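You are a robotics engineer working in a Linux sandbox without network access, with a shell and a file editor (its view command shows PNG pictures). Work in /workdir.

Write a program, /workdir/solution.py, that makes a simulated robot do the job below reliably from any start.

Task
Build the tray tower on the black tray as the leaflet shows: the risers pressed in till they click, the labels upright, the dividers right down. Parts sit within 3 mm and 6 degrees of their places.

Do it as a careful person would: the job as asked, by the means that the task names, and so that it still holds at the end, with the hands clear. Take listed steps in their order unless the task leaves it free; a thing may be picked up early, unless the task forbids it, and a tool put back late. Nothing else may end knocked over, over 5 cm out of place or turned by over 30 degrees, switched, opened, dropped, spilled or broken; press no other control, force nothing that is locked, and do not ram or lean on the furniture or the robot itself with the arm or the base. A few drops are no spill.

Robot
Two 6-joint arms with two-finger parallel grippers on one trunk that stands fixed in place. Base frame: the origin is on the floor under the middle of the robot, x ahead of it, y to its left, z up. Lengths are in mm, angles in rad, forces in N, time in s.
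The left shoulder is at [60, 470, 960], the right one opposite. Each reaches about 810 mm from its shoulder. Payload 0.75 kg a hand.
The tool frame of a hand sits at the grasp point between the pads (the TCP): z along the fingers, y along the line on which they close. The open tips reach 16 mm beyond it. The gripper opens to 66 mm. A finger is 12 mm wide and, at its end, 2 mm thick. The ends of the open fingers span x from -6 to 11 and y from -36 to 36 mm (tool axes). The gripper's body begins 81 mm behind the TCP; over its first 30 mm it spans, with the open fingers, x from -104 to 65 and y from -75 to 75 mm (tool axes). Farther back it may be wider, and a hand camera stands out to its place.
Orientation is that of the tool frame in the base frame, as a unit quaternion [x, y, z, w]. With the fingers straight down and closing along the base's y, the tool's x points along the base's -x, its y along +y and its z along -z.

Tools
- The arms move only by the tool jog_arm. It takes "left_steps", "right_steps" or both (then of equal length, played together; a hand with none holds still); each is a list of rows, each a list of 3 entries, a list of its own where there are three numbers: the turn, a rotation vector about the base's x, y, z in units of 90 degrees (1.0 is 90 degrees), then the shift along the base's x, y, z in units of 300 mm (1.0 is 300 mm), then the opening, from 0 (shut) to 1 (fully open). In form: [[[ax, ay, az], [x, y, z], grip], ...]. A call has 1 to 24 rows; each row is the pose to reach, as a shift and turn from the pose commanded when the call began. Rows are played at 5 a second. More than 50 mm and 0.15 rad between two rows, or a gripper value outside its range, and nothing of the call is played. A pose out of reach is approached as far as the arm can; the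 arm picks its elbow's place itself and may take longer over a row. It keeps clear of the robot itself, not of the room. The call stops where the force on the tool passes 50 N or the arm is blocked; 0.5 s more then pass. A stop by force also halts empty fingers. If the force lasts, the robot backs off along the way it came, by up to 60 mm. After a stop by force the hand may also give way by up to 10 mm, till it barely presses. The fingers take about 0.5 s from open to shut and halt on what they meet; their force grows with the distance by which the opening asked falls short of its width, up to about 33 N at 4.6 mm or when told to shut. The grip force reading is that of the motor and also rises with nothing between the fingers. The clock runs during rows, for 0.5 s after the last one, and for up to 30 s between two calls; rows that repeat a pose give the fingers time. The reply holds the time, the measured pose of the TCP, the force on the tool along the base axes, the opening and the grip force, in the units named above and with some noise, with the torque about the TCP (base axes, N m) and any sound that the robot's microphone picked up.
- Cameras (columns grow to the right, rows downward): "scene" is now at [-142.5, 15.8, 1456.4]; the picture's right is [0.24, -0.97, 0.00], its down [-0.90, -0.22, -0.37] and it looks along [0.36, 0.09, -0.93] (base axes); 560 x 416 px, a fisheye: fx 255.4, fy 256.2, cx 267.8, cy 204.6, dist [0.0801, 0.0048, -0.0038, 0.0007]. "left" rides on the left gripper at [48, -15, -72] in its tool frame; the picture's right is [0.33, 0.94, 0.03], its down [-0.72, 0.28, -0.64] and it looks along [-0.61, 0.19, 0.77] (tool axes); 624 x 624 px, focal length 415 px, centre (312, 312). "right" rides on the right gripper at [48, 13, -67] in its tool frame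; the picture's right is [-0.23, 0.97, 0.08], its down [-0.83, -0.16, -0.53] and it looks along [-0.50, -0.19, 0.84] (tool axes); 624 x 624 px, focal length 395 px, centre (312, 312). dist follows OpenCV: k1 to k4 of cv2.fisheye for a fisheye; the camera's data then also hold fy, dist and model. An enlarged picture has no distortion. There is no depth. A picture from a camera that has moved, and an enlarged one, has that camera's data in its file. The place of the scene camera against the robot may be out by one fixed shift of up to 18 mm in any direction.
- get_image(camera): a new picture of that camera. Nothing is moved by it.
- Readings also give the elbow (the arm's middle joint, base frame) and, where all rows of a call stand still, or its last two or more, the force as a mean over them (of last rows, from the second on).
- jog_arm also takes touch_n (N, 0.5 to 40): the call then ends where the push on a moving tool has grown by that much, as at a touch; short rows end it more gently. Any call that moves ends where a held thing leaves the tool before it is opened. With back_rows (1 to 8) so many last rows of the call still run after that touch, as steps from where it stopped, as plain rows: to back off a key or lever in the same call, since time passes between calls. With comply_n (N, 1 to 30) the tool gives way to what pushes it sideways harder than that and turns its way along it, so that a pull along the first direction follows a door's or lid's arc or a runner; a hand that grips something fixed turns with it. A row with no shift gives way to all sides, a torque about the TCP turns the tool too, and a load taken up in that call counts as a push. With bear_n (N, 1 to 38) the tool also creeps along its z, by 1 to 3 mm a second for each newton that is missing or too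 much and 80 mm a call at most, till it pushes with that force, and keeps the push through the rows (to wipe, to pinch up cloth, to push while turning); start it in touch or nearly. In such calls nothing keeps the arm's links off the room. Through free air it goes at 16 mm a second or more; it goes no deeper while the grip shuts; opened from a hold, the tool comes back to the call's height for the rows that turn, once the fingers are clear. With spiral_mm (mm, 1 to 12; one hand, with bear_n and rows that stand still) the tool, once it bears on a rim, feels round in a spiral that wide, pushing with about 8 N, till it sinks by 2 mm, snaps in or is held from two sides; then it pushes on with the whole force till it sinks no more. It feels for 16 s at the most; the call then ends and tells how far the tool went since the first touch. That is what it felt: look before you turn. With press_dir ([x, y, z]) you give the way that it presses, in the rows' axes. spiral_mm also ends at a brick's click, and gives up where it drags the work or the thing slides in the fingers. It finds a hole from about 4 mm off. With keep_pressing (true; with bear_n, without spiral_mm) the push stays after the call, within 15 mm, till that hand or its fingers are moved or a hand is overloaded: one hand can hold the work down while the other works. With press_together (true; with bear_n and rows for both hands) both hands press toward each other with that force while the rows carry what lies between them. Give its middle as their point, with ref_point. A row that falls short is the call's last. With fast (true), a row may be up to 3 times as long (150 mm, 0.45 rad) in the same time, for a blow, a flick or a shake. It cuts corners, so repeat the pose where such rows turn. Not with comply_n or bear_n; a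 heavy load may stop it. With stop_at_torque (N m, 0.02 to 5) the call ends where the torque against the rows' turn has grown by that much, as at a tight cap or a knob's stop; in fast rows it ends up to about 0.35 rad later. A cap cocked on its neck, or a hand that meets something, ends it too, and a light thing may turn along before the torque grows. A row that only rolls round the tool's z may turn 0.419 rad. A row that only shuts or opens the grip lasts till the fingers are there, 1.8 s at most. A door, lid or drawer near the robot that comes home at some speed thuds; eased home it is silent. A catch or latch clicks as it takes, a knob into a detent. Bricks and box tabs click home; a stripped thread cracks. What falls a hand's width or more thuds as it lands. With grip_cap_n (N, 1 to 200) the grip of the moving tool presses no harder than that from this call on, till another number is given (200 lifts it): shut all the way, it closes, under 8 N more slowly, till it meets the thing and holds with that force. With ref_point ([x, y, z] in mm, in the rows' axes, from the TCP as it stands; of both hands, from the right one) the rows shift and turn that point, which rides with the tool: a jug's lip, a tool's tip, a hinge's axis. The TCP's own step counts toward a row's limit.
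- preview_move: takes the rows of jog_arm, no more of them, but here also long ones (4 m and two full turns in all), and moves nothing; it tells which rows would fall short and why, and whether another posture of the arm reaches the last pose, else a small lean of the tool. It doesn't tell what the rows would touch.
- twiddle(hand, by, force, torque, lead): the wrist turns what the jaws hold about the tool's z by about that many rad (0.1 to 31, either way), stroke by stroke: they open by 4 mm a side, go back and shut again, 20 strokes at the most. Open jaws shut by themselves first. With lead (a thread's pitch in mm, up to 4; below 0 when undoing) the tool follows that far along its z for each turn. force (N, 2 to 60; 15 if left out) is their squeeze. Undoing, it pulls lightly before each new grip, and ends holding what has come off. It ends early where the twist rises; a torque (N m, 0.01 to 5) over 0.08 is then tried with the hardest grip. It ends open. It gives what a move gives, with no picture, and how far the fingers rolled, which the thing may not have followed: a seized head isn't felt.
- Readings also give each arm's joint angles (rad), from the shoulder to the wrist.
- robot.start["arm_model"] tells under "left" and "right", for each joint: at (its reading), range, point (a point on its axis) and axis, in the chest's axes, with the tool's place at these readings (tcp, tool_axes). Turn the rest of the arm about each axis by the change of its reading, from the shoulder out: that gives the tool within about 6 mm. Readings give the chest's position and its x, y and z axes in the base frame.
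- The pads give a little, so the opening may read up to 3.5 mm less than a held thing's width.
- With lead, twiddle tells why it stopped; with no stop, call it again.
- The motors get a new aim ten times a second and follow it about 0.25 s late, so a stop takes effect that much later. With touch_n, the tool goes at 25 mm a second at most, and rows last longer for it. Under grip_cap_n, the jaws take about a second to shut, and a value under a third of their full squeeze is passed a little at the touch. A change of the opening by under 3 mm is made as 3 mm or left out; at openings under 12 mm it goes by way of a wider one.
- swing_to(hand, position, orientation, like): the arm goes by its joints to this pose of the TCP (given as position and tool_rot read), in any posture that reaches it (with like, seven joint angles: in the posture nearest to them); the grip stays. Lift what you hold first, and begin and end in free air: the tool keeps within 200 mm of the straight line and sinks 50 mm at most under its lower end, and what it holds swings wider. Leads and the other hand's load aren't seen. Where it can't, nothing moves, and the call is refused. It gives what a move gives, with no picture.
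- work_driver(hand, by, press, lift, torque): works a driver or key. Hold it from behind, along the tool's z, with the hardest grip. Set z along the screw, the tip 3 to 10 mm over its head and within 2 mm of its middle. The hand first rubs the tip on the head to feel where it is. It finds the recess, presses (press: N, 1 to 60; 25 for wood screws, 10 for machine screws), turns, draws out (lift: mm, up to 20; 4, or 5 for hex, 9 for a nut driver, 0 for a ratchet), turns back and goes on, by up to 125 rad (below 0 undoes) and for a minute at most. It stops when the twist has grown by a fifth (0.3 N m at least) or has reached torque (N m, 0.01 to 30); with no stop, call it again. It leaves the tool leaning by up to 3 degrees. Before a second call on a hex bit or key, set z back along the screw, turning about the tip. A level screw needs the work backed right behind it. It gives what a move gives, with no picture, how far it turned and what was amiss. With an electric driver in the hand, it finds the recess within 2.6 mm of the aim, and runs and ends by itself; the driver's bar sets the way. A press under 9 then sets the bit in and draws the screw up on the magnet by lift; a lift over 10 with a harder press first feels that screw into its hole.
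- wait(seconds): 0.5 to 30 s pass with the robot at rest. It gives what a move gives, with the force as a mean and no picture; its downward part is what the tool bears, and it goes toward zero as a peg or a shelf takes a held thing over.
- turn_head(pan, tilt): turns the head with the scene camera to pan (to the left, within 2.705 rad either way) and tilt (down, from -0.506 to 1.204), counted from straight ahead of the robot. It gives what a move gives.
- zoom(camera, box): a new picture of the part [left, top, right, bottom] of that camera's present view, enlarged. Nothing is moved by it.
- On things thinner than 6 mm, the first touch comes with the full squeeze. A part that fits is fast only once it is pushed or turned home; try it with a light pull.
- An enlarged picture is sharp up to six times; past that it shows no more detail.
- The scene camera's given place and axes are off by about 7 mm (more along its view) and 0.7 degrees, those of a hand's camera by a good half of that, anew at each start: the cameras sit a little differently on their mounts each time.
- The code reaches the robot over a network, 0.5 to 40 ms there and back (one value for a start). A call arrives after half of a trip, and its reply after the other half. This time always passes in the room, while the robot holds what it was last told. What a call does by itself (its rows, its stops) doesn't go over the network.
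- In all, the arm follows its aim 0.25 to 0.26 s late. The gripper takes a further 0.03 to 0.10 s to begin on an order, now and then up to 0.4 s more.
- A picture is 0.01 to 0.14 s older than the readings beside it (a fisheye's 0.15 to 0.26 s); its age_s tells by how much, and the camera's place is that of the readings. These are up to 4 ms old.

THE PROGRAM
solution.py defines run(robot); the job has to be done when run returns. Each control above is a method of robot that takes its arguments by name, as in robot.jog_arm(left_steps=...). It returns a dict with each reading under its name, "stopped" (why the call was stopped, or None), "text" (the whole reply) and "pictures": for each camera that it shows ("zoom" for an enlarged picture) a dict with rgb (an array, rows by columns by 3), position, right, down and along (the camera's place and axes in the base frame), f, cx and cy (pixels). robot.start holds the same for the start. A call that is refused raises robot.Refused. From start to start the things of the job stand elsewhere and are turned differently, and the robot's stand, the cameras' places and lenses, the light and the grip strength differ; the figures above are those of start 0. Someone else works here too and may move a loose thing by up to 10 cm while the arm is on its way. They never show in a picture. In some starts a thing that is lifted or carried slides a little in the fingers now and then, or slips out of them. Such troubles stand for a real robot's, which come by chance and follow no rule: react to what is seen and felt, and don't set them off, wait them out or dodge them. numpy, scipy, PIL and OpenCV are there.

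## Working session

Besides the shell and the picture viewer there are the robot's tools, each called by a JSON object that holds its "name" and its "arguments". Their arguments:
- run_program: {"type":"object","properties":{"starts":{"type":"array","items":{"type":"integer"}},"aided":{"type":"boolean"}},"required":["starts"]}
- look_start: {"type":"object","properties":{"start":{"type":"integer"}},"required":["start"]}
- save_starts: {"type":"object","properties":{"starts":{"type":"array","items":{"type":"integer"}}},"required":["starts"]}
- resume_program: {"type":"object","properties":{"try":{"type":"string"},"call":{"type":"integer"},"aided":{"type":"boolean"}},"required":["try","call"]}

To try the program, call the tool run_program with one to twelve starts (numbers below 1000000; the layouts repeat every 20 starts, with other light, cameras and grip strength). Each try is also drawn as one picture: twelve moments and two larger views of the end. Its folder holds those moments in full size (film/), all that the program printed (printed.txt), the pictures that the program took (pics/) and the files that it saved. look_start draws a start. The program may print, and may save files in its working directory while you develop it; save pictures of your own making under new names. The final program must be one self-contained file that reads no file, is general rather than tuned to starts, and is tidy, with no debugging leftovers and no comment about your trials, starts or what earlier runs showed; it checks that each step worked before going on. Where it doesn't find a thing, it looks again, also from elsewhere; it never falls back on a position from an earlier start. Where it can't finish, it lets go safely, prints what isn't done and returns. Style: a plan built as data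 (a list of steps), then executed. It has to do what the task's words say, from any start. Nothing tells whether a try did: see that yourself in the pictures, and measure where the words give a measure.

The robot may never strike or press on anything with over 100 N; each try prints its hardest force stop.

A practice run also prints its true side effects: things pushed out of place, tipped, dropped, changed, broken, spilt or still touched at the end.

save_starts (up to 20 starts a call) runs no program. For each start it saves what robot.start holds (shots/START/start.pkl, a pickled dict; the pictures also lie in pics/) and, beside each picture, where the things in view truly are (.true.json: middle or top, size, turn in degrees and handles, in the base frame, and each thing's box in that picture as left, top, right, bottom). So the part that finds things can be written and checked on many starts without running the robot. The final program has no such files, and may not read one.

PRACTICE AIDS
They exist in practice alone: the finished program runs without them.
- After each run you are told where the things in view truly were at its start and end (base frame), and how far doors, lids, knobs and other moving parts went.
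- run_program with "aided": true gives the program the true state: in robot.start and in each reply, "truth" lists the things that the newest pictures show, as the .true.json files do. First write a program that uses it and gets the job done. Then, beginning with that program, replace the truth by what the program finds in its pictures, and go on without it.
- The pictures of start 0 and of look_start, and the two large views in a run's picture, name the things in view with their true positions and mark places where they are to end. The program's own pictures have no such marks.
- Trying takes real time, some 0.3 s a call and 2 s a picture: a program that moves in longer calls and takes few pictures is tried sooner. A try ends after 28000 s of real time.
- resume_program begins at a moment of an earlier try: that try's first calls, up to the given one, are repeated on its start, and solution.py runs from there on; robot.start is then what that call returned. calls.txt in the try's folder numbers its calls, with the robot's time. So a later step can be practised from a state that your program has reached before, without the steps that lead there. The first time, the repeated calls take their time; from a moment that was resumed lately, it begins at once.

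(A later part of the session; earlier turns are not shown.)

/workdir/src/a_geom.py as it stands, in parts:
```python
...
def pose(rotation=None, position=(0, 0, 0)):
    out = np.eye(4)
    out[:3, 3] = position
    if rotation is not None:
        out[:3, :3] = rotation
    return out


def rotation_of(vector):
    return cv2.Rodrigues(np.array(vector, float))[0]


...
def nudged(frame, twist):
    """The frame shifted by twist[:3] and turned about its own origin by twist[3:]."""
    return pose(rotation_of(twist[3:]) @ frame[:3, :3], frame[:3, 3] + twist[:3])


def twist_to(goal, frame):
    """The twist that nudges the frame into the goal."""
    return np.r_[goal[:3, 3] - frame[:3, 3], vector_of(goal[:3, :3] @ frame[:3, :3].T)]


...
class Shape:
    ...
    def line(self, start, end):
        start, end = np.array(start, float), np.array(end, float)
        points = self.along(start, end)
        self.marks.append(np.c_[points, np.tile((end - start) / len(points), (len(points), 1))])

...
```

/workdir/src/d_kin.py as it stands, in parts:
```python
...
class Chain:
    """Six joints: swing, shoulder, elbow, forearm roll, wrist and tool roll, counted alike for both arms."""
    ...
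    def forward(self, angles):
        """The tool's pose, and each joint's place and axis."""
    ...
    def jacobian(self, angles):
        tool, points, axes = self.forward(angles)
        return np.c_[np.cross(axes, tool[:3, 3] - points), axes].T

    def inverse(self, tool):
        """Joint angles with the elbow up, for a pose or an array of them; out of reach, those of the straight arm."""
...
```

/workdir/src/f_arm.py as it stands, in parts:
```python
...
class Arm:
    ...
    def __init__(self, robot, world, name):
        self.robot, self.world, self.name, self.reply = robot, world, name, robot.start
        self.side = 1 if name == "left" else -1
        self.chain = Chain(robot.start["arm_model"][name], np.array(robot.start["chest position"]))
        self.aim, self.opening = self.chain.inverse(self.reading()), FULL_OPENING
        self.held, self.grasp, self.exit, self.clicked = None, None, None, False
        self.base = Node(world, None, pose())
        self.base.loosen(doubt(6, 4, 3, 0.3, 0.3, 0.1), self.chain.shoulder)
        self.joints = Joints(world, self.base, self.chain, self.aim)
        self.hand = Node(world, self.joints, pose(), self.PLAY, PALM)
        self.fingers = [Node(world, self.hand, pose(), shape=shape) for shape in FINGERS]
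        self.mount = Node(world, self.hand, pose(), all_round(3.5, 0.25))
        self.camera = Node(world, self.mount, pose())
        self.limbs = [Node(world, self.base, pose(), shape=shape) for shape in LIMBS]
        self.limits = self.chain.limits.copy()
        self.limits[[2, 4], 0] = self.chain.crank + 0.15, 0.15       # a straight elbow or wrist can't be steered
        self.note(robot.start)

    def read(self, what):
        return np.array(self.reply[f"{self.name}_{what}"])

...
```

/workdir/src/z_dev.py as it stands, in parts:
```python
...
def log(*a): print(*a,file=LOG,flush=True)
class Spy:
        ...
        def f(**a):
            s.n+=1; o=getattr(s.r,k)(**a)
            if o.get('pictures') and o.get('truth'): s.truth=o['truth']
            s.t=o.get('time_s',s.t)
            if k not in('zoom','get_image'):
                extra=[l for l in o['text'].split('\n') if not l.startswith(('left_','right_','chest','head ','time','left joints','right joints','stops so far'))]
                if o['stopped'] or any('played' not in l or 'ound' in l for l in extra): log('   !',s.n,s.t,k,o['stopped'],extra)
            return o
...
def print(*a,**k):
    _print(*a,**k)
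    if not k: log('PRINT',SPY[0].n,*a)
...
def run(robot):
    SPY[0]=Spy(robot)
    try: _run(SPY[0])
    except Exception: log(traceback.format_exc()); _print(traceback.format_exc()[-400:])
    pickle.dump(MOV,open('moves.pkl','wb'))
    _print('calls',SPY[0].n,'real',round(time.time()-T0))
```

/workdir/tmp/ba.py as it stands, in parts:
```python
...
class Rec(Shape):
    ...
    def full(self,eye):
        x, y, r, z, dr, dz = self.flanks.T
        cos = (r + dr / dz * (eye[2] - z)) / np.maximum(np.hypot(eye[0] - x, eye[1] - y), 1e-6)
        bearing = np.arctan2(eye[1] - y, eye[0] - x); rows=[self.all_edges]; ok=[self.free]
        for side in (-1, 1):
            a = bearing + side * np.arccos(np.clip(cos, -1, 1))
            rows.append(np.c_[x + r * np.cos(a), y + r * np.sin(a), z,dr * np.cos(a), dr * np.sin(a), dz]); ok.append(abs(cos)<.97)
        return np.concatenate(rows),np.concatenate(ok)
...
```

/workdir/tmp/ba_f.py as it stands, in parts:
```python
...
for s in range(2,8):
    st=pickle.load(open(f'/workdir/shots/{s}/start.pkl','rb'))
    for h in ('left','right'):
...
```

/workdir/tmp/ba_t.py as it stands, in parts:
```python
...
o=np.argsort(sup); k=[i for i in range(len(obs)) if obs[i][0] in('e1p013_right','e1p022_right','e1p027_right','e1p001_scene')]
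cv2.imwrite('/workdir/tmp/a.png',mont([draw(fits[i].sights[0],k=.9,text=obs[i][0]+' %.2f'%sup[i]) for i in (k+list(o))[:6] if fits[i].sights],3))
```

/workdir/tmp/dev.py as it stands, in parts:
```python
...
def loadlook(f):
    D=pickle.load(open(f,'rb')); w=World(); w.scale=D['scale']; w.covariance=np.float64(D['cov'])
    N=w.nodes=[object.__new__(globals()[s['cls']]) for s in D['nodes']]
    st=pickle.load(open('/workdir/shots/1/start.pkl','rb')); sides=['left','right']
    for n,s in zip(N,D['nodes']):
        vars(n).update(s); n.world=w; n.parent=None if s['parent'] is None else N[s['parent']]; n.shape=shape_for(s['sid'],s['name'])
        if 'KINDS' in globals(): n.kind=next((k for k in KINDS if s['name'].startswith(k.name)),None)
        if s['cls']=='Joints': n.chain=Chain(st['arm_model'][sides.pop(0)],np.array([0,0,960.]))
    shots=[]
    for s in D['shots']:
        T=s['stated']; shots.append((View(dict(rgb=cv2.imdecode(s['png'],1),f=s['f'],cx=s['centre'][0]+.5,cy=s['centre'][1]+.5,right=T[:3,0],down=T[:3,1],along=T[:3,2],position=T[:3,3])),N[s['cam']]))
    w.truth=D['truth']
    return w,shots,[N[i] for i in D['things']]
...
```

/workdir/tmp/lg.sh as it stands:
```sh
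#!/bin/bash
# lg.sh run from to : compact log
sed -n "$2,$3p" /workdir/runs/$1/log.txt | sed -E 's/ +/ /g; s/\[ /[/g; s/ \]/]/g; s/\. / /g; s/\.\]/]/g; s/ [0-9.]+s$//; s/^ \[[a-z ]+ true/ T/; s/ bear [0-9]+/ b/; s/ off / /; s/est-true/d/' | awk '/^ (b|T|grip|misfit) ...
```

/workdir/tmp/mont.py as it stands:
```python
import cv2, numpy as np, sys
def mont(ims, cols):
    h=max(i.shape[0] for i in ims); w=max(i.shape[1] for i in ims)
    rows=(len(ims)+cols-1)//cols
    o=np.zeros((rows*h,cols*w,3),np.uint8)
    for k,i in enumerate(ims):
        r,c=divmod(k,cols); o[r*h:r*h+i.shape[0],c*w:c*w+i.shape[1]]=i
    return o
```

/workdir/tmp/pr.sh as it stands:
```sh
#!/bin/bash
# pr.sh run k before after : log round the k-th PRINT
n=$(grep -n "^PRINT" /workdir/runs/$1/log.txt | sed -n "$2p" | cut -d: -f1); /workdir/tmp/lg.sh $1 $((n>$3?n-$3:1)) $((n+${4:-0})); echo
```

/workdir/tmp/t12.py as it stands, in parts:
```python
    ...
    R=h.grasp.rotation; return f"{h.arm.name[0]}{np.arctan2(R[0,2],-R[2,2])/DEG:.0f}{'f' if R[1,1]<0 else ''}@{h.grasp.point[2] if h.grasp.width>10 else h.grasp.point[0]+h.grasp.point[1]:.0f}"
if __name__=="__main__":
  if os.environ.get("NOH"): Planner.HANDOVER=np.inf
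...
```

```bash
cd /workdir && for r in 014_start4 014_start13; do echo == $r; grep -n "^=\|^PRINT" runs/$r/log.txt | cut -c1-110 | head -50; done; ls runs/014_start4 | head -20; ls runs/014_start4 | tail
```

```text
== 014_start4
17:= 47 83.5 r84 do red label[-120.    0.    3.]
64:= 112 159.6 r153 do riser[ 85.1  -94.55  22.  ]
128:= 199 274.1 r278 do riser[85.1  94.55 22.  ]
227:PRINT 329 the fingers have missed the riser
253:= 364 464.5 r490 do riser[-85.1  -94.55  22.  ]
296:= 424 548.1 r579 do riser[-85.1   94.55  22.  ]
350:= 494 630.6 r671 do blue tray[ 0.   0.  86.4]
473:= 658 793.0 r877 do green label[-120.    0.    3.]
518:= 720 858.9 r969 do riser[ 85.1  -94.55  22.  ]
582:= 802 955.9 r1090 do riser[85.1  94.55 22.  ]
618:= 846 1003.6 r1156 do riser[-85.1  -94.55  22.  ]
656:= 892 1051.0 r1236 do riser[-85.1   94.55  22.  ]
713:= 958 1124.9 r1364 do pen tray[ 0.   0.  86.4]
822:= 1089 1232.2 r1576 do long divider[0. 0. 3.]
860:= 1134 1272.9 r1665 do short divider[56.07  0.    3.  ]
892:= 1173 1312.4 r1740 do short divider[0. 0. 3.]
958:PRINT 1269 the short divider does not go into its seat
1014:PRINT 1357 the short divider does not go into its seat
1073:PRINT 1445 the short divider does not go into its seat
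1132:PRINT 1537 the short divider does not go into its seat
== 014_start13
17:= 46 85.3 r84 do green label[-120.    0.    3.]
85:PRINT 148 the green label does not go into its seat
108:= 177 197.8 r221 do riser[ 85.1  -94.55  22.  ]
155:= 237 278.8 r315 do riser[85.1  94.55 22.  ]
207:PRINT 304 the left arm was stopped: stopped in row 3 (left hand): the force on the tool passed its limit a
212:PRINT 311 the riser or the black tray is not where it was thought to be
217:PRINT 318 the riser or the black tray is not where it was thought to be
222:PRINT 325 the riser or the black tray is not where it was thought to be
L001_pen_tray.jpg
L001_pen_tray.pkl
L002_pen_tray.jpg
L002_pen_tray.pkl
L003_pen_tray.jpg
L003_pen_tray.pkl
L004_black_tray.jpg
L004_black_tray.pkl
L005_black_tray.jpg
L005_black_tray.pkl
L006_blue_tray.jpg
L006_blue_tray.pkl
L007_blue_tray.jpg
L007_blue_tray.pkl
L008_blue_tray.jpg
L008_blue_tray.pkl
L009_black_tray.jpg
L009_black_tray.pkl
L010_black_tray.jpg
L010_black_tray.pkl
L226_short_divider.jpg
L226_short_divider.pkl
calls.txt
film
film.png
log.txt
moves.pkl
pics
printed.txt
solution.py
```

```bash
cd /workdir && tmp/lg.sh 014_start4 822 960; echo; echo; tmp/pr.sh 014_start4 1 30 3
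```

```text
= 1089 1232.2 r1576 do long divider[0 0 3]
> 1089 1232.2 r1576 pick long divider r-10@[14 0 23]
 L166 1092 |x|=0.9 lon:1422/0.93 T [396 -586 772] yaw -12.0 tilt 0 d [-0.3 3.1 2.4] lean 0.1];
 L167 1095 |x|=0.6 lon:1355/0.92 T [396 -586 772] yaw -12.0 tilt 0 d [-0.2 2.8 2.1] lean 0.0]; grip 0 w 2.1 33.4;
 L168 1100 |x|=0.9 lon:1464/0.91 T [396 -588 816] yaw -12.0 tilt 1 d [-0.1 3.2 2.2] lean 0.7];
> 1100 1243.1 r1588 put right
 L169 1104 |x|=1.3 lon:1437/0.97 pen:6197/0.84 T [486 -163 995] yaw 167.0 tilt 2 d [-2.2 2.1 1.8] lean 2.2];
 L170 1107 |x|=1.2 lon:1270/0.86 pen:5883/0.85 T [488 -165 992] yaw 166.0 tilt 3 d [-2 2.2 1.8] lean 2.7]; b 0N [-0.2 -0.3 7.3] F2.6 ; b 0N [-0.7 -0.8 2.8] F2 ; b 0N [-0.4 -1.1 0.5] F2.7 ; b 0N [-0.8 -2.3 4.4] F-2.6 ; b 2N [-0.7 -2.2 4.6] F-1.6 ; b 4N [-0.8 -1.4 2.4] F-0.9 ; b 4N [-0.2 0.2 -0.4] F2.7 ;
 L171 1120 |x|=3.0 lon:1278/0.80 pen:6048/0.79 T [485 -163 978] yaw 166.0 tilt 3 d [-1.8 1.8 2.7] lean 1.5]; misfit [-0.7 0.1 22.1] rise 24.0 lean 1.5;
> 1120 1261.1 r1625 push_in right b 0N [-0.9 0 21.1] F1.1 ; b 2N [-1.1 -0.1 20.9] F2.6 ; b 5N [-1.7 -0.6 19.7] F5.3 ; b 5N [-1.3 -0.5 16.1] F1.7 ; b 5N [-1.1 -0.6 9.7] F3.6 ; b 4N [0.1 0.2 4.2] F4 ; b 4N [0.8 0.8 0.9] F13 ; b 5N [0.9 0.8 0.7] F15.8 ; b 6N [0.2 0.3 0.7] F5.9 ; grip 16.0 w 16.1 0.0;
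 L172 1134 |x|=2.7 lon:2050/0.90 pen:7196/0.88 T [485 -164 957] yaw 166.0 tilt 1 d [-1.7 2.8 1.1] lean 1.1]; misfit [-0.4 -0 0] rise 0.2 lean 1.1;
= 1134 1272.9 r1665 do short divider[56.07 0 3]
> 1134 1272.9 r1666 pick short divider r0@[-16 0 23]
 L173 1138 |x|=0.9 sho:1110/0.99 T [401 -561 772] yaw -12.0 tilt 0 d [-0.5 2.7 2.3] lean 0.3];
 L174 1141 |x|=0.3 sho:986/0.97 T [401 -561 772] yaw -12.0 tilt 0 d [-0.5 2.7 2.2] lean 0.1]; grip 0 w 2.1 33.1;
 L175 1147 |x|=0.5 sho:1091/0.92 T [402 -560 817] yaw -12.0 tilt 0 d [0.1 2.9 2.2] lean 0.5];
> 1147 1289.2 r1680 put right
 L176 1151 |x|=1.3 sho:1876/0.93 pen:5828/0.87 T [428 -151 994] yaw 77.0 tilt 0 d [-1.7 2.2 2.7] lean 0.1];
 L177 1154 |x|=1.3 sho:1833/0.95 pen:5798/0.85 T [427 -151 992] yaw 76.0 tilt 2 d [-1.9 2.6 2.4] lean 2.0]; b 0N [0.6 -0.5 6.8] F2.8 ; b 1N [0 0.2 2.4] F2.4 ; b 0N [0.6 0.4 -0.7] F2.1 ; b 0N [0.6 1.2 -5.3] F1.9 ;
 L178 1162 |x|=3.9 sho:1720/0.93 pen:5119/0.85 T [427 -148 971] yaw 76.0 tilt 1 d [-1.6 2.7 3.8] lean 1.1]; misfit [-0.5 0.3 17.9] rise 20.1 lean 1.1;
> 1162 1302.6 r1707 push_in right b 0N [-0.1 0.8 9.3] F2.2 ; b 0N [-0.2 0.2 2.5] F7 ; b 0N [0.1 0.2 2.4] F13.2 ; b 2N [0.1 0.3 2.4] F9.3 ; b 5N [0 0.2 2.4] F11.7 ; b 6N [0 0.2 2.4] F12.4 ; grip 16.0 w 16.1 0.0;
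 L179 1173 |x|=1.8 sho:2219/0.98 pen:6689/0.87 T [427 -148 955] yaw 76.0 tilt 1 d [-1.5 1.9 2.5] lean 1.7]; misfit [-0.3 -0 0.7] rise 0.7 lean 1.7;
= 1173 1312.4 r1740 do short divider[0 0 3]
> 1173 1312.4 r1740 pick short divider r0@[-16 0 23]
 L180 1176 |x|=1.0 sho:1117/0.95 T [406 -536 772] yaw -12.0 tilt 0 d [0.1 3.1 2.3] lean 0.3];
 L181 1179 |x|=0.3 sho:1015/0.95 T [406 -536 772] yaw -12.0 tilt 0 d [0.1 3.1 2.2] lean 0.2]; grip 0 w 2.1 33.0;
 L182 1184 |x|=0.7 sho:1145/0.92 T [406 -536 817] yaw -12.0 tilt 0 d [0.1 2.9 2.4] lean 0.3];
> 1184 1324.1 r1751 put right
 L183 1187 |x|=1.3 sho:1841/0.94 pen:4817/0.86 T [487 -161 995] yaw 76.0 tilt 0 d [-0.9 1.9 1.4] lean 0.5];
 L184 1190 |x|=1.8 sho:1800/0.95 pen:4808/0.86 T [486 -165 992] yaw 76.0 tilt 3 d [-1.6 2.1 3] lean 3.0]; b 0N [0.4 -0.4 7.5] F2.3 ; b 0N [-0.1 -0.3 2.5] F2.5 ; b 0N [0.4 -0.1 -1.8] F4.5 ; b 0N [-2.1 -1.3 7.9] F-5 ; b 2N [-2.1 -1.3 8] F-4.7 ; b 4N [-0.9 -1.2 6] F-4.3 ;
 L185 1203 |x|=3.8 sho:1784/0.93 pen:5237/0.86 T [483 -165 982] yaw 76.0 tilt 1 d [-1.2 2.7 2.3] lean 1.5]; misfit [-0.9 -0.5 26.1] rise 26.4 lean 1.5;
 L186 1207 |x|=1.5 sho:1802/0.95 pen:4772/0.84 T [484 -165 993] yaw 76.0 tilt 3 d [-1.2 2.5 2.6] lean 3.6]; b 0N [-0.2 0.4 5] F3.5 ; b 0N [-0.3 0.2 -1.9] F2.4 ; b 0N [-1.8 0.1 7.5] F-4.5 ; b 2N [-1.8 0.1 7.6] F-3.2 ; b 4N [-1.5 0.4 7.6] F-3.1 ;
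 L187 1218 |x|=2.7 sho:1790/0.95 pen:5112/0.84 T [482 -165 984] yaw 77.0 tilt 2 d [-1.7 2.9 3] lean 1.9]; misfit [-2.1 0.1 28.7] rise 30.7 lean 1.9;
 L188 1222 |x|=2.5 sho:1804/0.93 pen:4750/0.85 T [485 -164 991] yaw 76.0 tilt 3 d [-1.2 2.8 2.4] lean 3.2]; b 0N [-0.6 0.1 5] F0.2 ; b 0N [-0.4 0.4 1.2] F3.4 ; b 1N [-0.4 0.3 -1.8] F3 ; b 0N [-2.6 -1.6 11.2] F-4.4 ; b 2N [-1.3 -1.5 10.2] F-5.2 ; b 4N [-0.5 -0.9 8.4] F-4 ;
 L189 1234 |x|=2.9 sho:1836/0.96 pen:5158/0.85 WIDE T [483 -166 986] yaw 76.0 tilt 1 d [-0.8 2.2 2.4] lean 1.5]; misfit [-1.1 -1.7 30.4] rise 30.4 lean 1.5;
 L190 1238 |x|=2.7 sho:1810/0.93 pen:4849/0.84 T [486 -166 991] yaw 76.0 tilt 4 d [-1.6 2.4 2.8] lean 3.5]; b 0N [-1.4 1.9 5.7] F5.3 ; b 0N [-1.4 3 3.4] F7.4 ; b 2N [-1.7 2.8 3.4] F5.5 ; b 4N [-1.8 2.7 3.4] F6.5 ; b 0N [-4.5 -3 10.6] F-4.6 ; b 2N [-2.2 -1.9 10.7] F-3.3 ; b 4N [-0.7 -0.8 10.9] F-1.5 ;
 L191 1253 |x|=2.7 sho:1830/0.95 pen:5248/0.87 WIDE T [481 -168 987] yaw 78.0 tilt 3 d [-1.3 3.2 2.4] lean 2.5]; misfit [-5.5 -2.8 31.4] rise 37.2 lean 2.5;
 L192 1257 |x|=1.8 sho:1788/0.92 pen:4965/0.85 T [490 -169 990] yaw 75.0 tilt 3 d [-1.5 2.7 2.4] lean 3.2]; b 0N [0.5 -0 3.3] F2.7 ; b 0N [-0.4 -0.6 -2.8] F-1.9 ; b 0N [-2.7 -0 9.5] F-5.3 ; b 2N [-2.3 -0.1 9.1] F-4.5 ; b 4N [-1.9 -0.2 8.5] F-1.3 ;
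 L193 1268 |x|=3.1 sho:1779/0.93 pen:5197/0.85 T [484 -167 985] yaw 76.0 tilt 2 d [-1.6 2.6 2.1] lean 2.7]; misfit [-0.8 -0.9 29] rise 31.1 lean 2.7;
PRINT 1269 the short divider does not go into its seat
> 1269 1389.5 r1968 recover
> 1273 1390.6 r1972 put right

 misfit [-1.4 -0.1 -1.1] rise -1.1 lean 0.6;
> 293 386.3 r406 press_home riser
 L047 296 |x|=0.7 ris:689/0.76 T [599 -87 818] yaw 178.0 tilt 2 d [-1 2.4 -2.7] lean 0.7];
 L048 299 |x|=0.9 ris:665/0.95 WIDE T [599 -87 818] yaw 178.0 tilt 2 d [-0.5 2.5 1.4] lean 1.2]; grip 0 w 6.6 33.1;
> 301 392.8 r414 push_in right b 0N [-0.2 -0 2.7] F3.2 ; b 2N [-0.5 -0.2 2.7] F4.3 ; b 5N [-0.7 -0.3 2.5] F9.6 ; b 8N [-0.8 -0.4 2.4] F14.8 ; b 12N [-1.2 -1 1.9] F16.5 ; b 16N [-2.3 -1.8 0.8] F18.8 ; b 16N [-2.4 -1.8 0.7] F20.6 ; b 21N [-2.3 -1.8 0.4] F25.6 ; b 26N [-2.8 -2 0.3] F28.6 ; b 31N [-3.1 -2.2 0.1] F34.4 ; b 38N [-3.3 -2.6 0] F37.6 ; b 38N [-3.3 -2.6 0] F36.9 ; grip 20.6 w 20.6 0.0;
 L049 318 |x|=2.1 ris:672/0.93 bla:1445/0.80 T [599 -87 817] yaw 178.0 tilt 2 d [-0.6 2.8 1.6] lean 1.1]; misfit [0.2 0.3 2.3] rise 2.4 lean 1.1;
> 318 410.8 r439 press_home riser
 L050 321 |x|=0.4 ris:686/0.94 T [599 -87 817] yaw 178.0 tilt 2 d [-0.6 2.7 1.7] lean 1.2];
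 L051 324 |x|=0.4 ris:670/0.93 T [599 -87 817] yaw 178.0 tilt 2 d [-0.4 2.7 1.7] lean 1.1]; grip 0 w 12.2 32.4;
PRINT 329 the fingers have missed the riser
> 329 419.9 r447 recover grip 20.6 w 20.3 0.1; misfit [0.3 0.3 2.3] rise 2.5 lean 1.1;
```

```bash
cd /workdir && cat tmp/t15.py; export OMP_NUM_THREADS=1 OPENBLAS_NUM_THREADS=1; ls runs/01[34]*/moves.pkl; python tmp/t15.py 2>&1 | head -40; head -c 1500 runs/014_start4/calls.txt
```

```text
from dev import *
M=pickle.load(open(sys.argv[1]+'/moves.pkl','rb'))
for a,b in zip(sys.argv[2::2],sys.argv[3::2]):
  for m in M:
    if int(a)<=m['n']<=int(b): print(m['n'],m['rows'],'dcmd',' '.join(f'{v:5.0f}' for v in (m['a1']-m['a0'])*1e3),'| dq',' '.join(f'{v:5.0f}' for v in (m['q1']-m['q0'])*1e3),'| lag',' '.join(f'{v:5.1f}' for v in (m['a1']-m['q1'])*1e3))
  print()
runs/013_start10/moves.pkl
runs/013_start15/moves.pkl
runs/014_start10/moves.pkl
runs/014_start13/moves.pkl
runs/014_start4/moves.pkl
runs/014_start7/moves.pkl
Traceback (most recent call last):
  File "/workdir/tmp/t15.py", line 2, in <module>
    M=pickle.load(open(sys.argv[1]+'/moves.pkl','rb'))
                       ~~~~~~~~^^^
IndexError: list index out of range
1 1.1 s turn_head
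2 1.1 s get_image
3 2.9 s jog_arm
4 5.5 s jog_arm
5 7.0 s jog_arm
6 12.4 s jog_arm
7 13.3 s jog_arm
8 13.3 s zoom
9 13.4 s zoom
10 13.4 s zoom
11 15.2 s zoom
12 21.2 s zoom
13 26.0 s zoom
14 27.1 s zoom
15 29.4 s zoom
16 30.5 s zoom
17 34.5 s jog_arm
18 35.8 s jog_arm
19 35.8 s get_image
20 37.3 s jog_arm
21 37.3 s get_image
22 37.5 s get_image
23 40.6 s jog_arm
24 40.6 s get_image
25 46.1 s jog_arm
26 46.1 s get_image
27 49.5 s jog_arm
28 49.5 s get_image
29 52.7 s jog_arm
30 52.7 s get_image
31 58.4 s jog_arm
32 59.1 s jog_arm
33 64.5 s jog_arm
34 66.0 s jog_arm
35 67.4 s jog_arm
36 67.4 s get_image
37 68.8 s jog_arm
38 68.8 s get_image
39 69.0 s get_image
40 72.4 s jog_arm
41 72.4 s get_image
42 77.8 s jog_arm
43 77.8 s get_image
44 80.2 s jog_arm
45 80.2 s get_image
46 83.5 s jog_arm
47 83.5 s get_image
48 88.0 s jog_arm
49 88.0 s get_image
50 88.1 s zoom
51 89.8 s jog_arm
52 89.8 s get_image
53 89.9 s zoom
54 91.2 s jog_arm
55 92.2 s jog_arm
56 93.1 s jog_arm
57 94.0 s jog_arm
58 95.1 s jog_arm
59 97.4 s jog_arm
60 97.4 s get_image
61 97.5 s zoom
62 103.3 s jog_arm
63 106.8 s jog_arm
64 106.8 s get_image
65 106.9 s zoom
66 108.9 s jog_arm
67 108.9 s get_image
68 108.9 s zoom
69 110.7 s jog_arm
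70 111.6 s jog_arm
71 112.7 s jog_arm
72 113.8 s jog_arm
73 114.6 s jog_arm
74 115.3 s jog_arm
75 116.2 s jog_arm
76 117.5 s jog_arm
77 117.5 s get_image
78 117.6 s zoom
79 118.7 s jog_arm
80 119.4 s jog_arm
81 120.5 s jog_arm
82 121.2 s jog_arm
83 122.0 s jog_arm
```

```bash
cd /workdir && cat > tmp/t16.py <<'E'
from dev import *
import matplotlib; matplotlib.use('Agg'); import matplotlib.pyplot as plt
def load(run):
    M=pickle.load(open(f'/workdir/runs/{run}/moves.pkl','rb')); s=int(run.split('start')[1])
    st=pickle.load(open(f'/workdir/shots/{s}/start.pkl','rb')); out={}
    for h in('left','right'):
        ch=Chain(st['arm_model'][h],np.array(st['chest position'])); ms=[m for m in M if m['h']==h]
        T=ch.forward(ms[0]['a0'])[0]
        for m in ms:
            T=nudged(T,twist_to(ch.forward(m['a1'])[0],ch.forward(m['a0'])[0])); m['T']=T; m['c']=ch.inverse(T); m['lag']=m['c']-m['q1']
            m['tau']=ch.jacobian(m['q1']).T@np.r_[m['F'],m['M']*1000]/1000
            tool,p,ax=ch.forward(m['q1']); m['g']=(ch.jacobian(m['q1']).T@np.r_[0,0,-1,0,0,0])/1000
        out[h]=ms,ch
    return out
if __name__=='__main__':
  fig,ax=plt.subplots(4,6,figsize=(24,14))
  D=load(sys.argv[1])
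  for r,h in enumerate(D):
    ms=D[h][0]
    for j in range(6):
        dq=np.array([m['q1'][j]-m['q0'][j] for m in ms]); lag=np.array([m['lag'][j] for m in ms])*1e3; g=np.array([m['g'][j] for m in ms]); tau=np.array([m['tau'][j] for m in ms]); n=np.array([m['n'] for m in ms])
        c=np.where(dq>.003,'r',np.where(dq<-.003,'b','0.7'))
        ax[2*r,j].scatter(n,lag,c=c,s=8); ax[2*r,j].set_ylim(np.median(lag)+np.array([-30,30])); ax[2*r,j].grid()
        ax[2*r+1,j].scatter(tau,lag,c=c,s=8); ax[2*r+1,j].set_ylim(np.median(lag)+np.array([-40,40])); ax[2*r+1,j].grid()
  plt.tight_layout(); plt.savefig('/workdir/tmp/a.png',dpi=75)
E
cd tmp && python t16.py 014_start4
```

```text
Traceback (most recent call last):
  File "/workdir/tmp/t16.py", line 2, in <module>
    import matplotlib; matplotlib.use('Agg'); import matplotlib.pyplot as plt
    ^^^^^^^^^^^^^^^^^
ModuleNotFoundError: No module named 'matplotlib'
```

```bash
cd /workdir && cat > tmp/plot.py <<'E'
import numpy as np,cv2
COL={'r':(0,0,255),'b':(255,0,0),'g':(0,160,0),'k':(0,0,0),'y':(170,170,170),'m':(255,0,255)}
def scatter(x,y,c='k',yl=None,xl=None,t='',W=300,H=240):
    x,y=np.array(x,float),np.array(y,float); im=np.full((H,W,3),255,np.uint8)
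    xl=xl if xl is not None else (x.min()-1e-9,x.max()+1e-9); yl=yl if yl is not None else (y.min()-1e-9,y.max()+1e-9)
    px=lambda v:int((v-xl[0])/(xl[1]-xl[0])*(W-36)+32); py=lambda v:int(H-16-(v-yl[0])/(yl[1]-yl[0])*(H-30))
    for l,f,a in((xl,px,0),(yl,py,1)):
        s=10**np.floor(np.log10((l[1]-l[0])/2.5)); s*=1 if (l[1]-l[0])/s<7 else 2 if (l[1]-l[0])/s<14 else 5
        for v in np.arange(np.ceil(l[0]/s),l[1]/s)*s:
            cv2.line(im,(f(v),14) if a==0 else (32,f(v)),(f(v),H-16) if a==0 else (W,f(v)),(225,225,225)); cv2.putText(im,f'{v:.4g}',(f(v)-8,H-3) if a==0 else (0,f(v)+4),0,.36,(0,0,0))
    for u,v,k in zip(x,y,np.broadcast_to(c,x.shape)): cv2.circle(im,(px(u),py(v)),1 if len(x)>150 else 2,COL[k],-1)
    cv2.putText(im,t,(40,11),0,.42,(0,0,0)); return im
def save(rows,f='/workdir/tmp/a.png'): cv2.imwrite(f,np.vstack([np.hstack(r) for r in rows]))
E
cd tmp && python - <<'E'
s=open('t16.py').read()
s=s.replace("import matplotlib; matplotlib.use('Agg'); import matplotlib.pyplot as plt","from plot import *")
s=s.replace("  fig,ax=plt.subplots(4,6,figsize=(24,14))","  R=[[],[],[],[]]")
i=s.index("        c=np.where(dq")
s=s[:i]+'''        c=np.where(dq>.003,'r',np.where(dq<-.003,'b','y'))
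        R[2*r].append(scatter(n,lag,c,np.median(lag)+np.array([-30,30]),t=f'{h} {j} lag/n')); R[2*r+1].append(scatter(tau,lag,c,np.median(lag)+np.array([-40,40]),t='lag/tau'))
  save(R)
'''
open('t16.py','w').write(s)
E
python t16.py 014_start4
```

```text
(no output)
```

View /workdir/tmp/a.png

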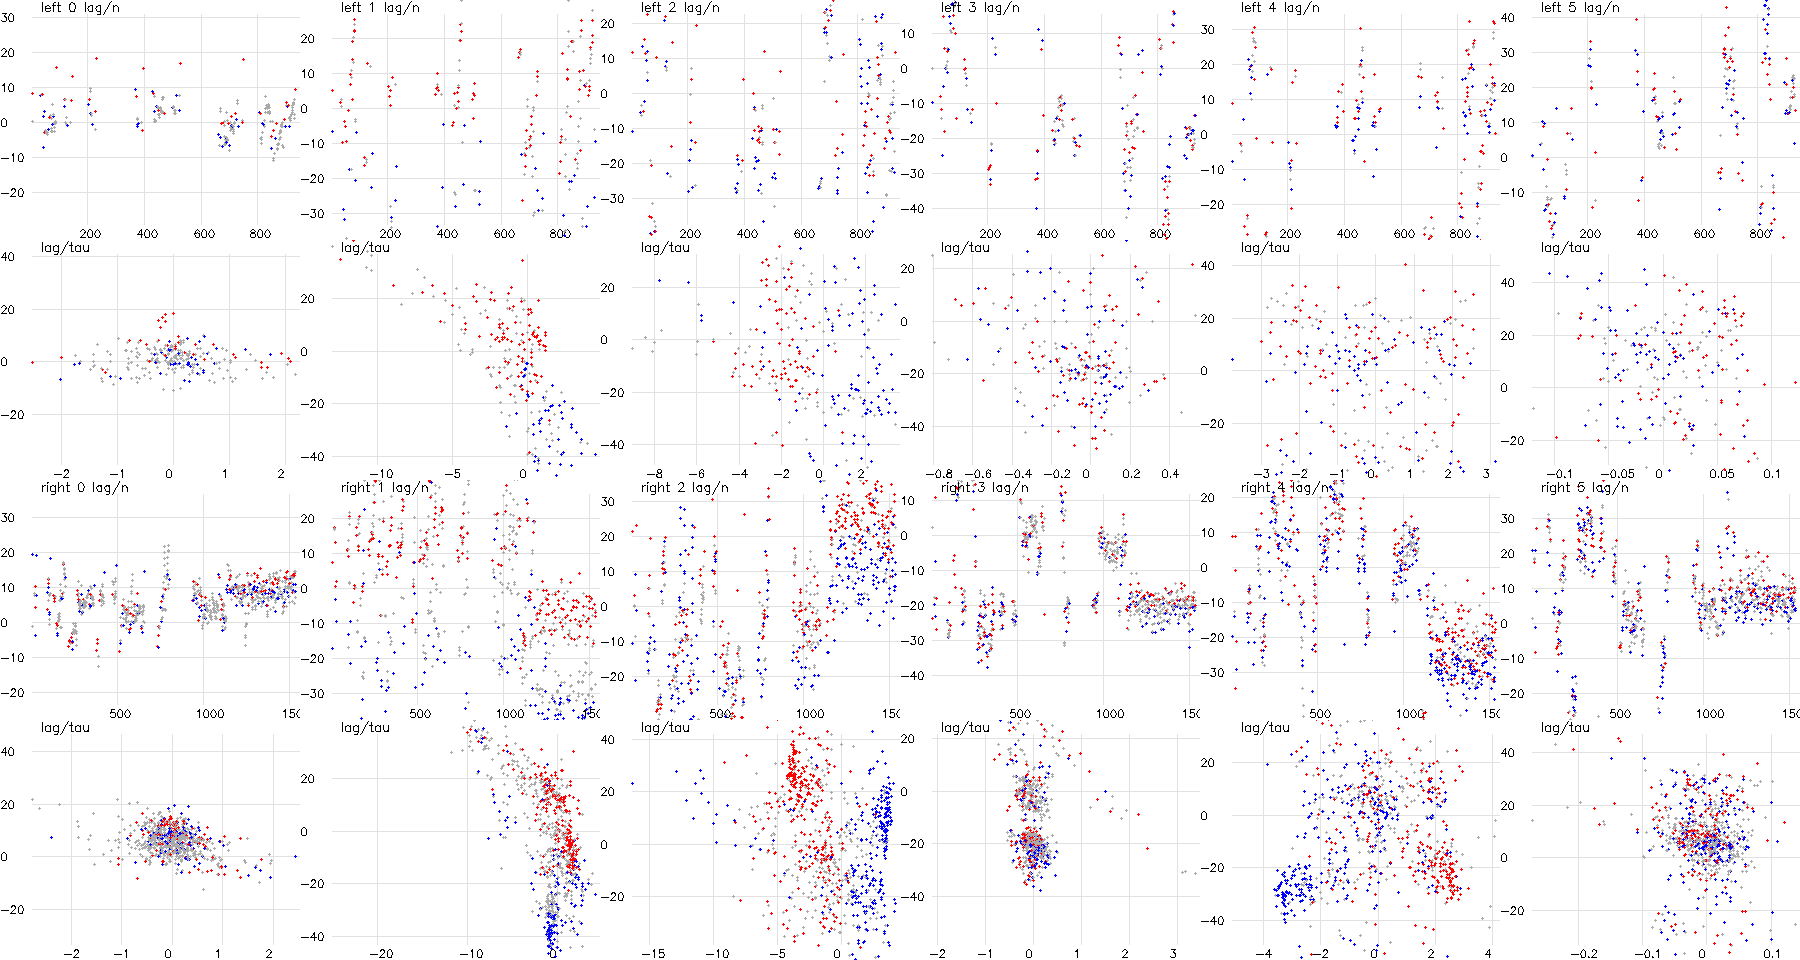

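```bash
cd /workdir/tmp && cat > t17.py <<'E'
from t16 import *
import re
from scipy.optimize import least_squares
def grav(ch,q):
    tool,p,ax=ch.forward(q); c=[(p[1]+p[2])/2,(p[2]+p[3])/2,p[4]+(tool[:3,3]-p[4])*.4]; w=[.8,.75,.9]; first=[1,2,5]
    return np.array([sum(m*9.81*np.cross(ci-p[j],-Z)@ax[j]/1000 for ci,m,f in zip(c,w,first) if j<=f) for j in range(6)])
R=[]
for run in sys.argv[1:]:
  D=load(run); L=open(f'/workdir/runs/{run}/log.txt').read()
  bears={int(n) for n in re.findall(r'bear (\d+)',L)}; stop=[int(n) for n in re.findall(r'! (\d+) \S+ jog_arm stopped',L)]+[1e9]
  for h,(ms,ch) in D.items():
    ms=[m for m in ms if m['n'] not in bears and m['n']-1 not in bears and m['n']<stop[0] and m['n']>4 and m['rows']>1]
    if len(ms)<40: continue
    G=np.array([grav(ch,m['q1']) for m in ms]); dq=np.array([m['q1']-m['q0'] for m in ms]); S=np.sign(dq)*(abs(dq)>.004); T=np.array([m['T'] for m in ms]); Q=np.array([m['q1'] for m in ms])
    def lag(x):
        t=T@pose(rotation_of(x[3:6]/1e3)); t[:,:3,3]+=x[:3]; return (ch.inverse(t)-Q)*1e3
    def model(x): return x[6:12]*G+S*(x[12:18]+x[18:24]*abs(G))
    def res(x): return np.r_[((lag(x)-model(x))*(S!=0)).ravel(),x*.02]
    o=least_squares(res,np.zeros(24),loss='cauchy',f_scale=2); x=o.x; E=lag(x)-model(x)
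    print(run,h,len(ms),'t0',x[:6].round(1),'b',x[7:11].round(1),'c',x[12:18].round(1),'mu',x[19:23].round(1),'res',np.array([1.48*np.median(abs(E[S[:,j]!=0,j])) for j in range(6)]).round(1))
    if len(R)<4: R.append([scatter(G[:,j] if 0<j<5 else Q[:,j],lag(x)[:,j],np.array(['b','y','r'])[np.int32(S[:,j]+1)],(-40,30),t=f'{h} {j} lag/g') for j in range(6)])
save(R)
E
export OMP_NUM_THREADS=1 OPENBLAS_NUM_THREADS=1; python t17.py 014_start4 013_start15 014_start7 014_start10 014_start13 013_start10; python - <<'E'
import pickle
for s in (4,15,7,10,13):
    st=pickle.load(open(f'/workdir/shots/{s}/start.pkl','rb')); print(s,[ (st[h+'_position'],st[h+'_tool_rot']) for h in('left','right')])
E
```

```text
014_start4 left 151 t0 [  0.4   0.5   5.8 -12.3 -12.1   0.3] b [ -2.7  -2.1 -11.7  -4.3] c [1.8 2.1 3.7 0.2 4.  1.6] mu [ 1.5  0.4  6.4 -4. ] res [2.9 3.8 6.9 4.4 5.1 4.8]
014_start4 right 367 t0 [  0.3  -1.1   7.3 -15.2 -11.1   2. ] b [ -2.8  -2.2 -12.3  -5.3] c [1.2 4.  0.2 1.1 1.8 1.5] mu [1.3 1.7 1.2 2.7] res [2.4 3.5 5.9 3.  4.7 3.3]
013_start15 left 227 t0 [  0.9  -0.9   5.    5.9 -15.8  -0.3] b [ -2.8  -1.8  -1.9 -15.2] c [1.3 4.2 2.5 2.5 0.  2. ] mu [ 1.5  0.9 -9.2  9.3] res [2.9 3.5 5.7 3.9 5.  4.6]
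013_start15 right 126 t0 [ 33.8 -43.3  25.6   4.4 -57.6 955.9] b [-29.4  47.5   6.2 452.1] c [ 278.4 -104.3 -132.3   -5.9  -15.3   20.3] mu [ 24.8  29.4 600.4 102.4] res [2215.6  501.3  445.5  475.   194.8  309.9]
014_start7 left 46 t0 [  0.3   1.5   5.  -11.5 -11.9  -0.3] b [ -2.8  -1.3 -12.9  -6.3] c [ 1.4 -0.3 28.4  0.5  2.4  1.8] mu [ 1.9 -6.5 12.1 -3.6] res [2.1 1.6 4.2 3.3 3.8 4.6]
014_start7 right 74 t0 [  0.3   0.4   9.2 -18.3 -14.8  -0. ] b [ -2.8  -2.2 -10.5  -1.6] c [ 1.1  3.1 12.1  0.4  2.3  1. ] mu [ 1.6 -1.8  2.2 -0.4] res [1.7 1.5 3.3 3.4 3.3 3.9]
014_start10 left 44 t0 [ -0.6  -0.    5.8   2.  -17.2  -0.7] b [-3.1 -1.2 -5.5  0.1] c [2.4 5.3 7.9 1.8 3.6 2.5] mu [ 1.1 -0.4  2.4 -5.4] res [2.8 1.5 2.  2.6 3.2 3.6]
014_start13 left 79 t0 [  1.8  -1.    4.    5.5 -13.9  -0.7] b [ -2.5  -2.1 -28.  -24.9] c [ 1.1  0.9 -4.3  2.4  3.4  2.8] mu [ 1.8  2.5 -9.2 -8.4] res [1.4 3.  4.8 3.6 4.8 3.2]
013_start10 left 53 t0 [ -0.1   0.1   5.4   2.5 -16.6  -0.5] b [ -2.8  -1.7 -12.5  -1.8] c [ 2.6  5.   7.7 -0.7  3.7 -0.3] mu [  1.2  -0.3  31.1 -11.1] res [1.1 2.1 3.1 2.5 2.8 3.4]
4 [([315.1, 728.5, 1048.4], [-0.002, 1.0, -0.009, -0.011]), ([264.8, -114.7, 1073.3], [-0.002, 1.0, -0.007, -0.004])]
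15 [([354.2, 340.5, 1011.7], [0.001, 1.0, 0.003, -0.007]), ([351.8, 2.0, 953.6], [-0.003, 1.0, -0.008, -0.006])]
7 [([307.7, 733.6, 994.5], [-0.001, 1.0, -0.01, -0.011]), ([339.9, -92.9, 1003.2], [-0.002, 1.0, -0.006, -0.005])]
10 [([390.2, 425.9, 1063.4], [0.0, 1.0, 0.0, -0.007]), ([287.3, 16.1, 959.3], [-0.002, 1.0, -0.009, -0.004])]
13 [([346.5, 302.0, 1013.3], [0.002, 1.0, 0.002, -0.006]), ([285.1, -37.9, 1041.8], [-0.003, 1.0, -0.008, -0.004])]
```

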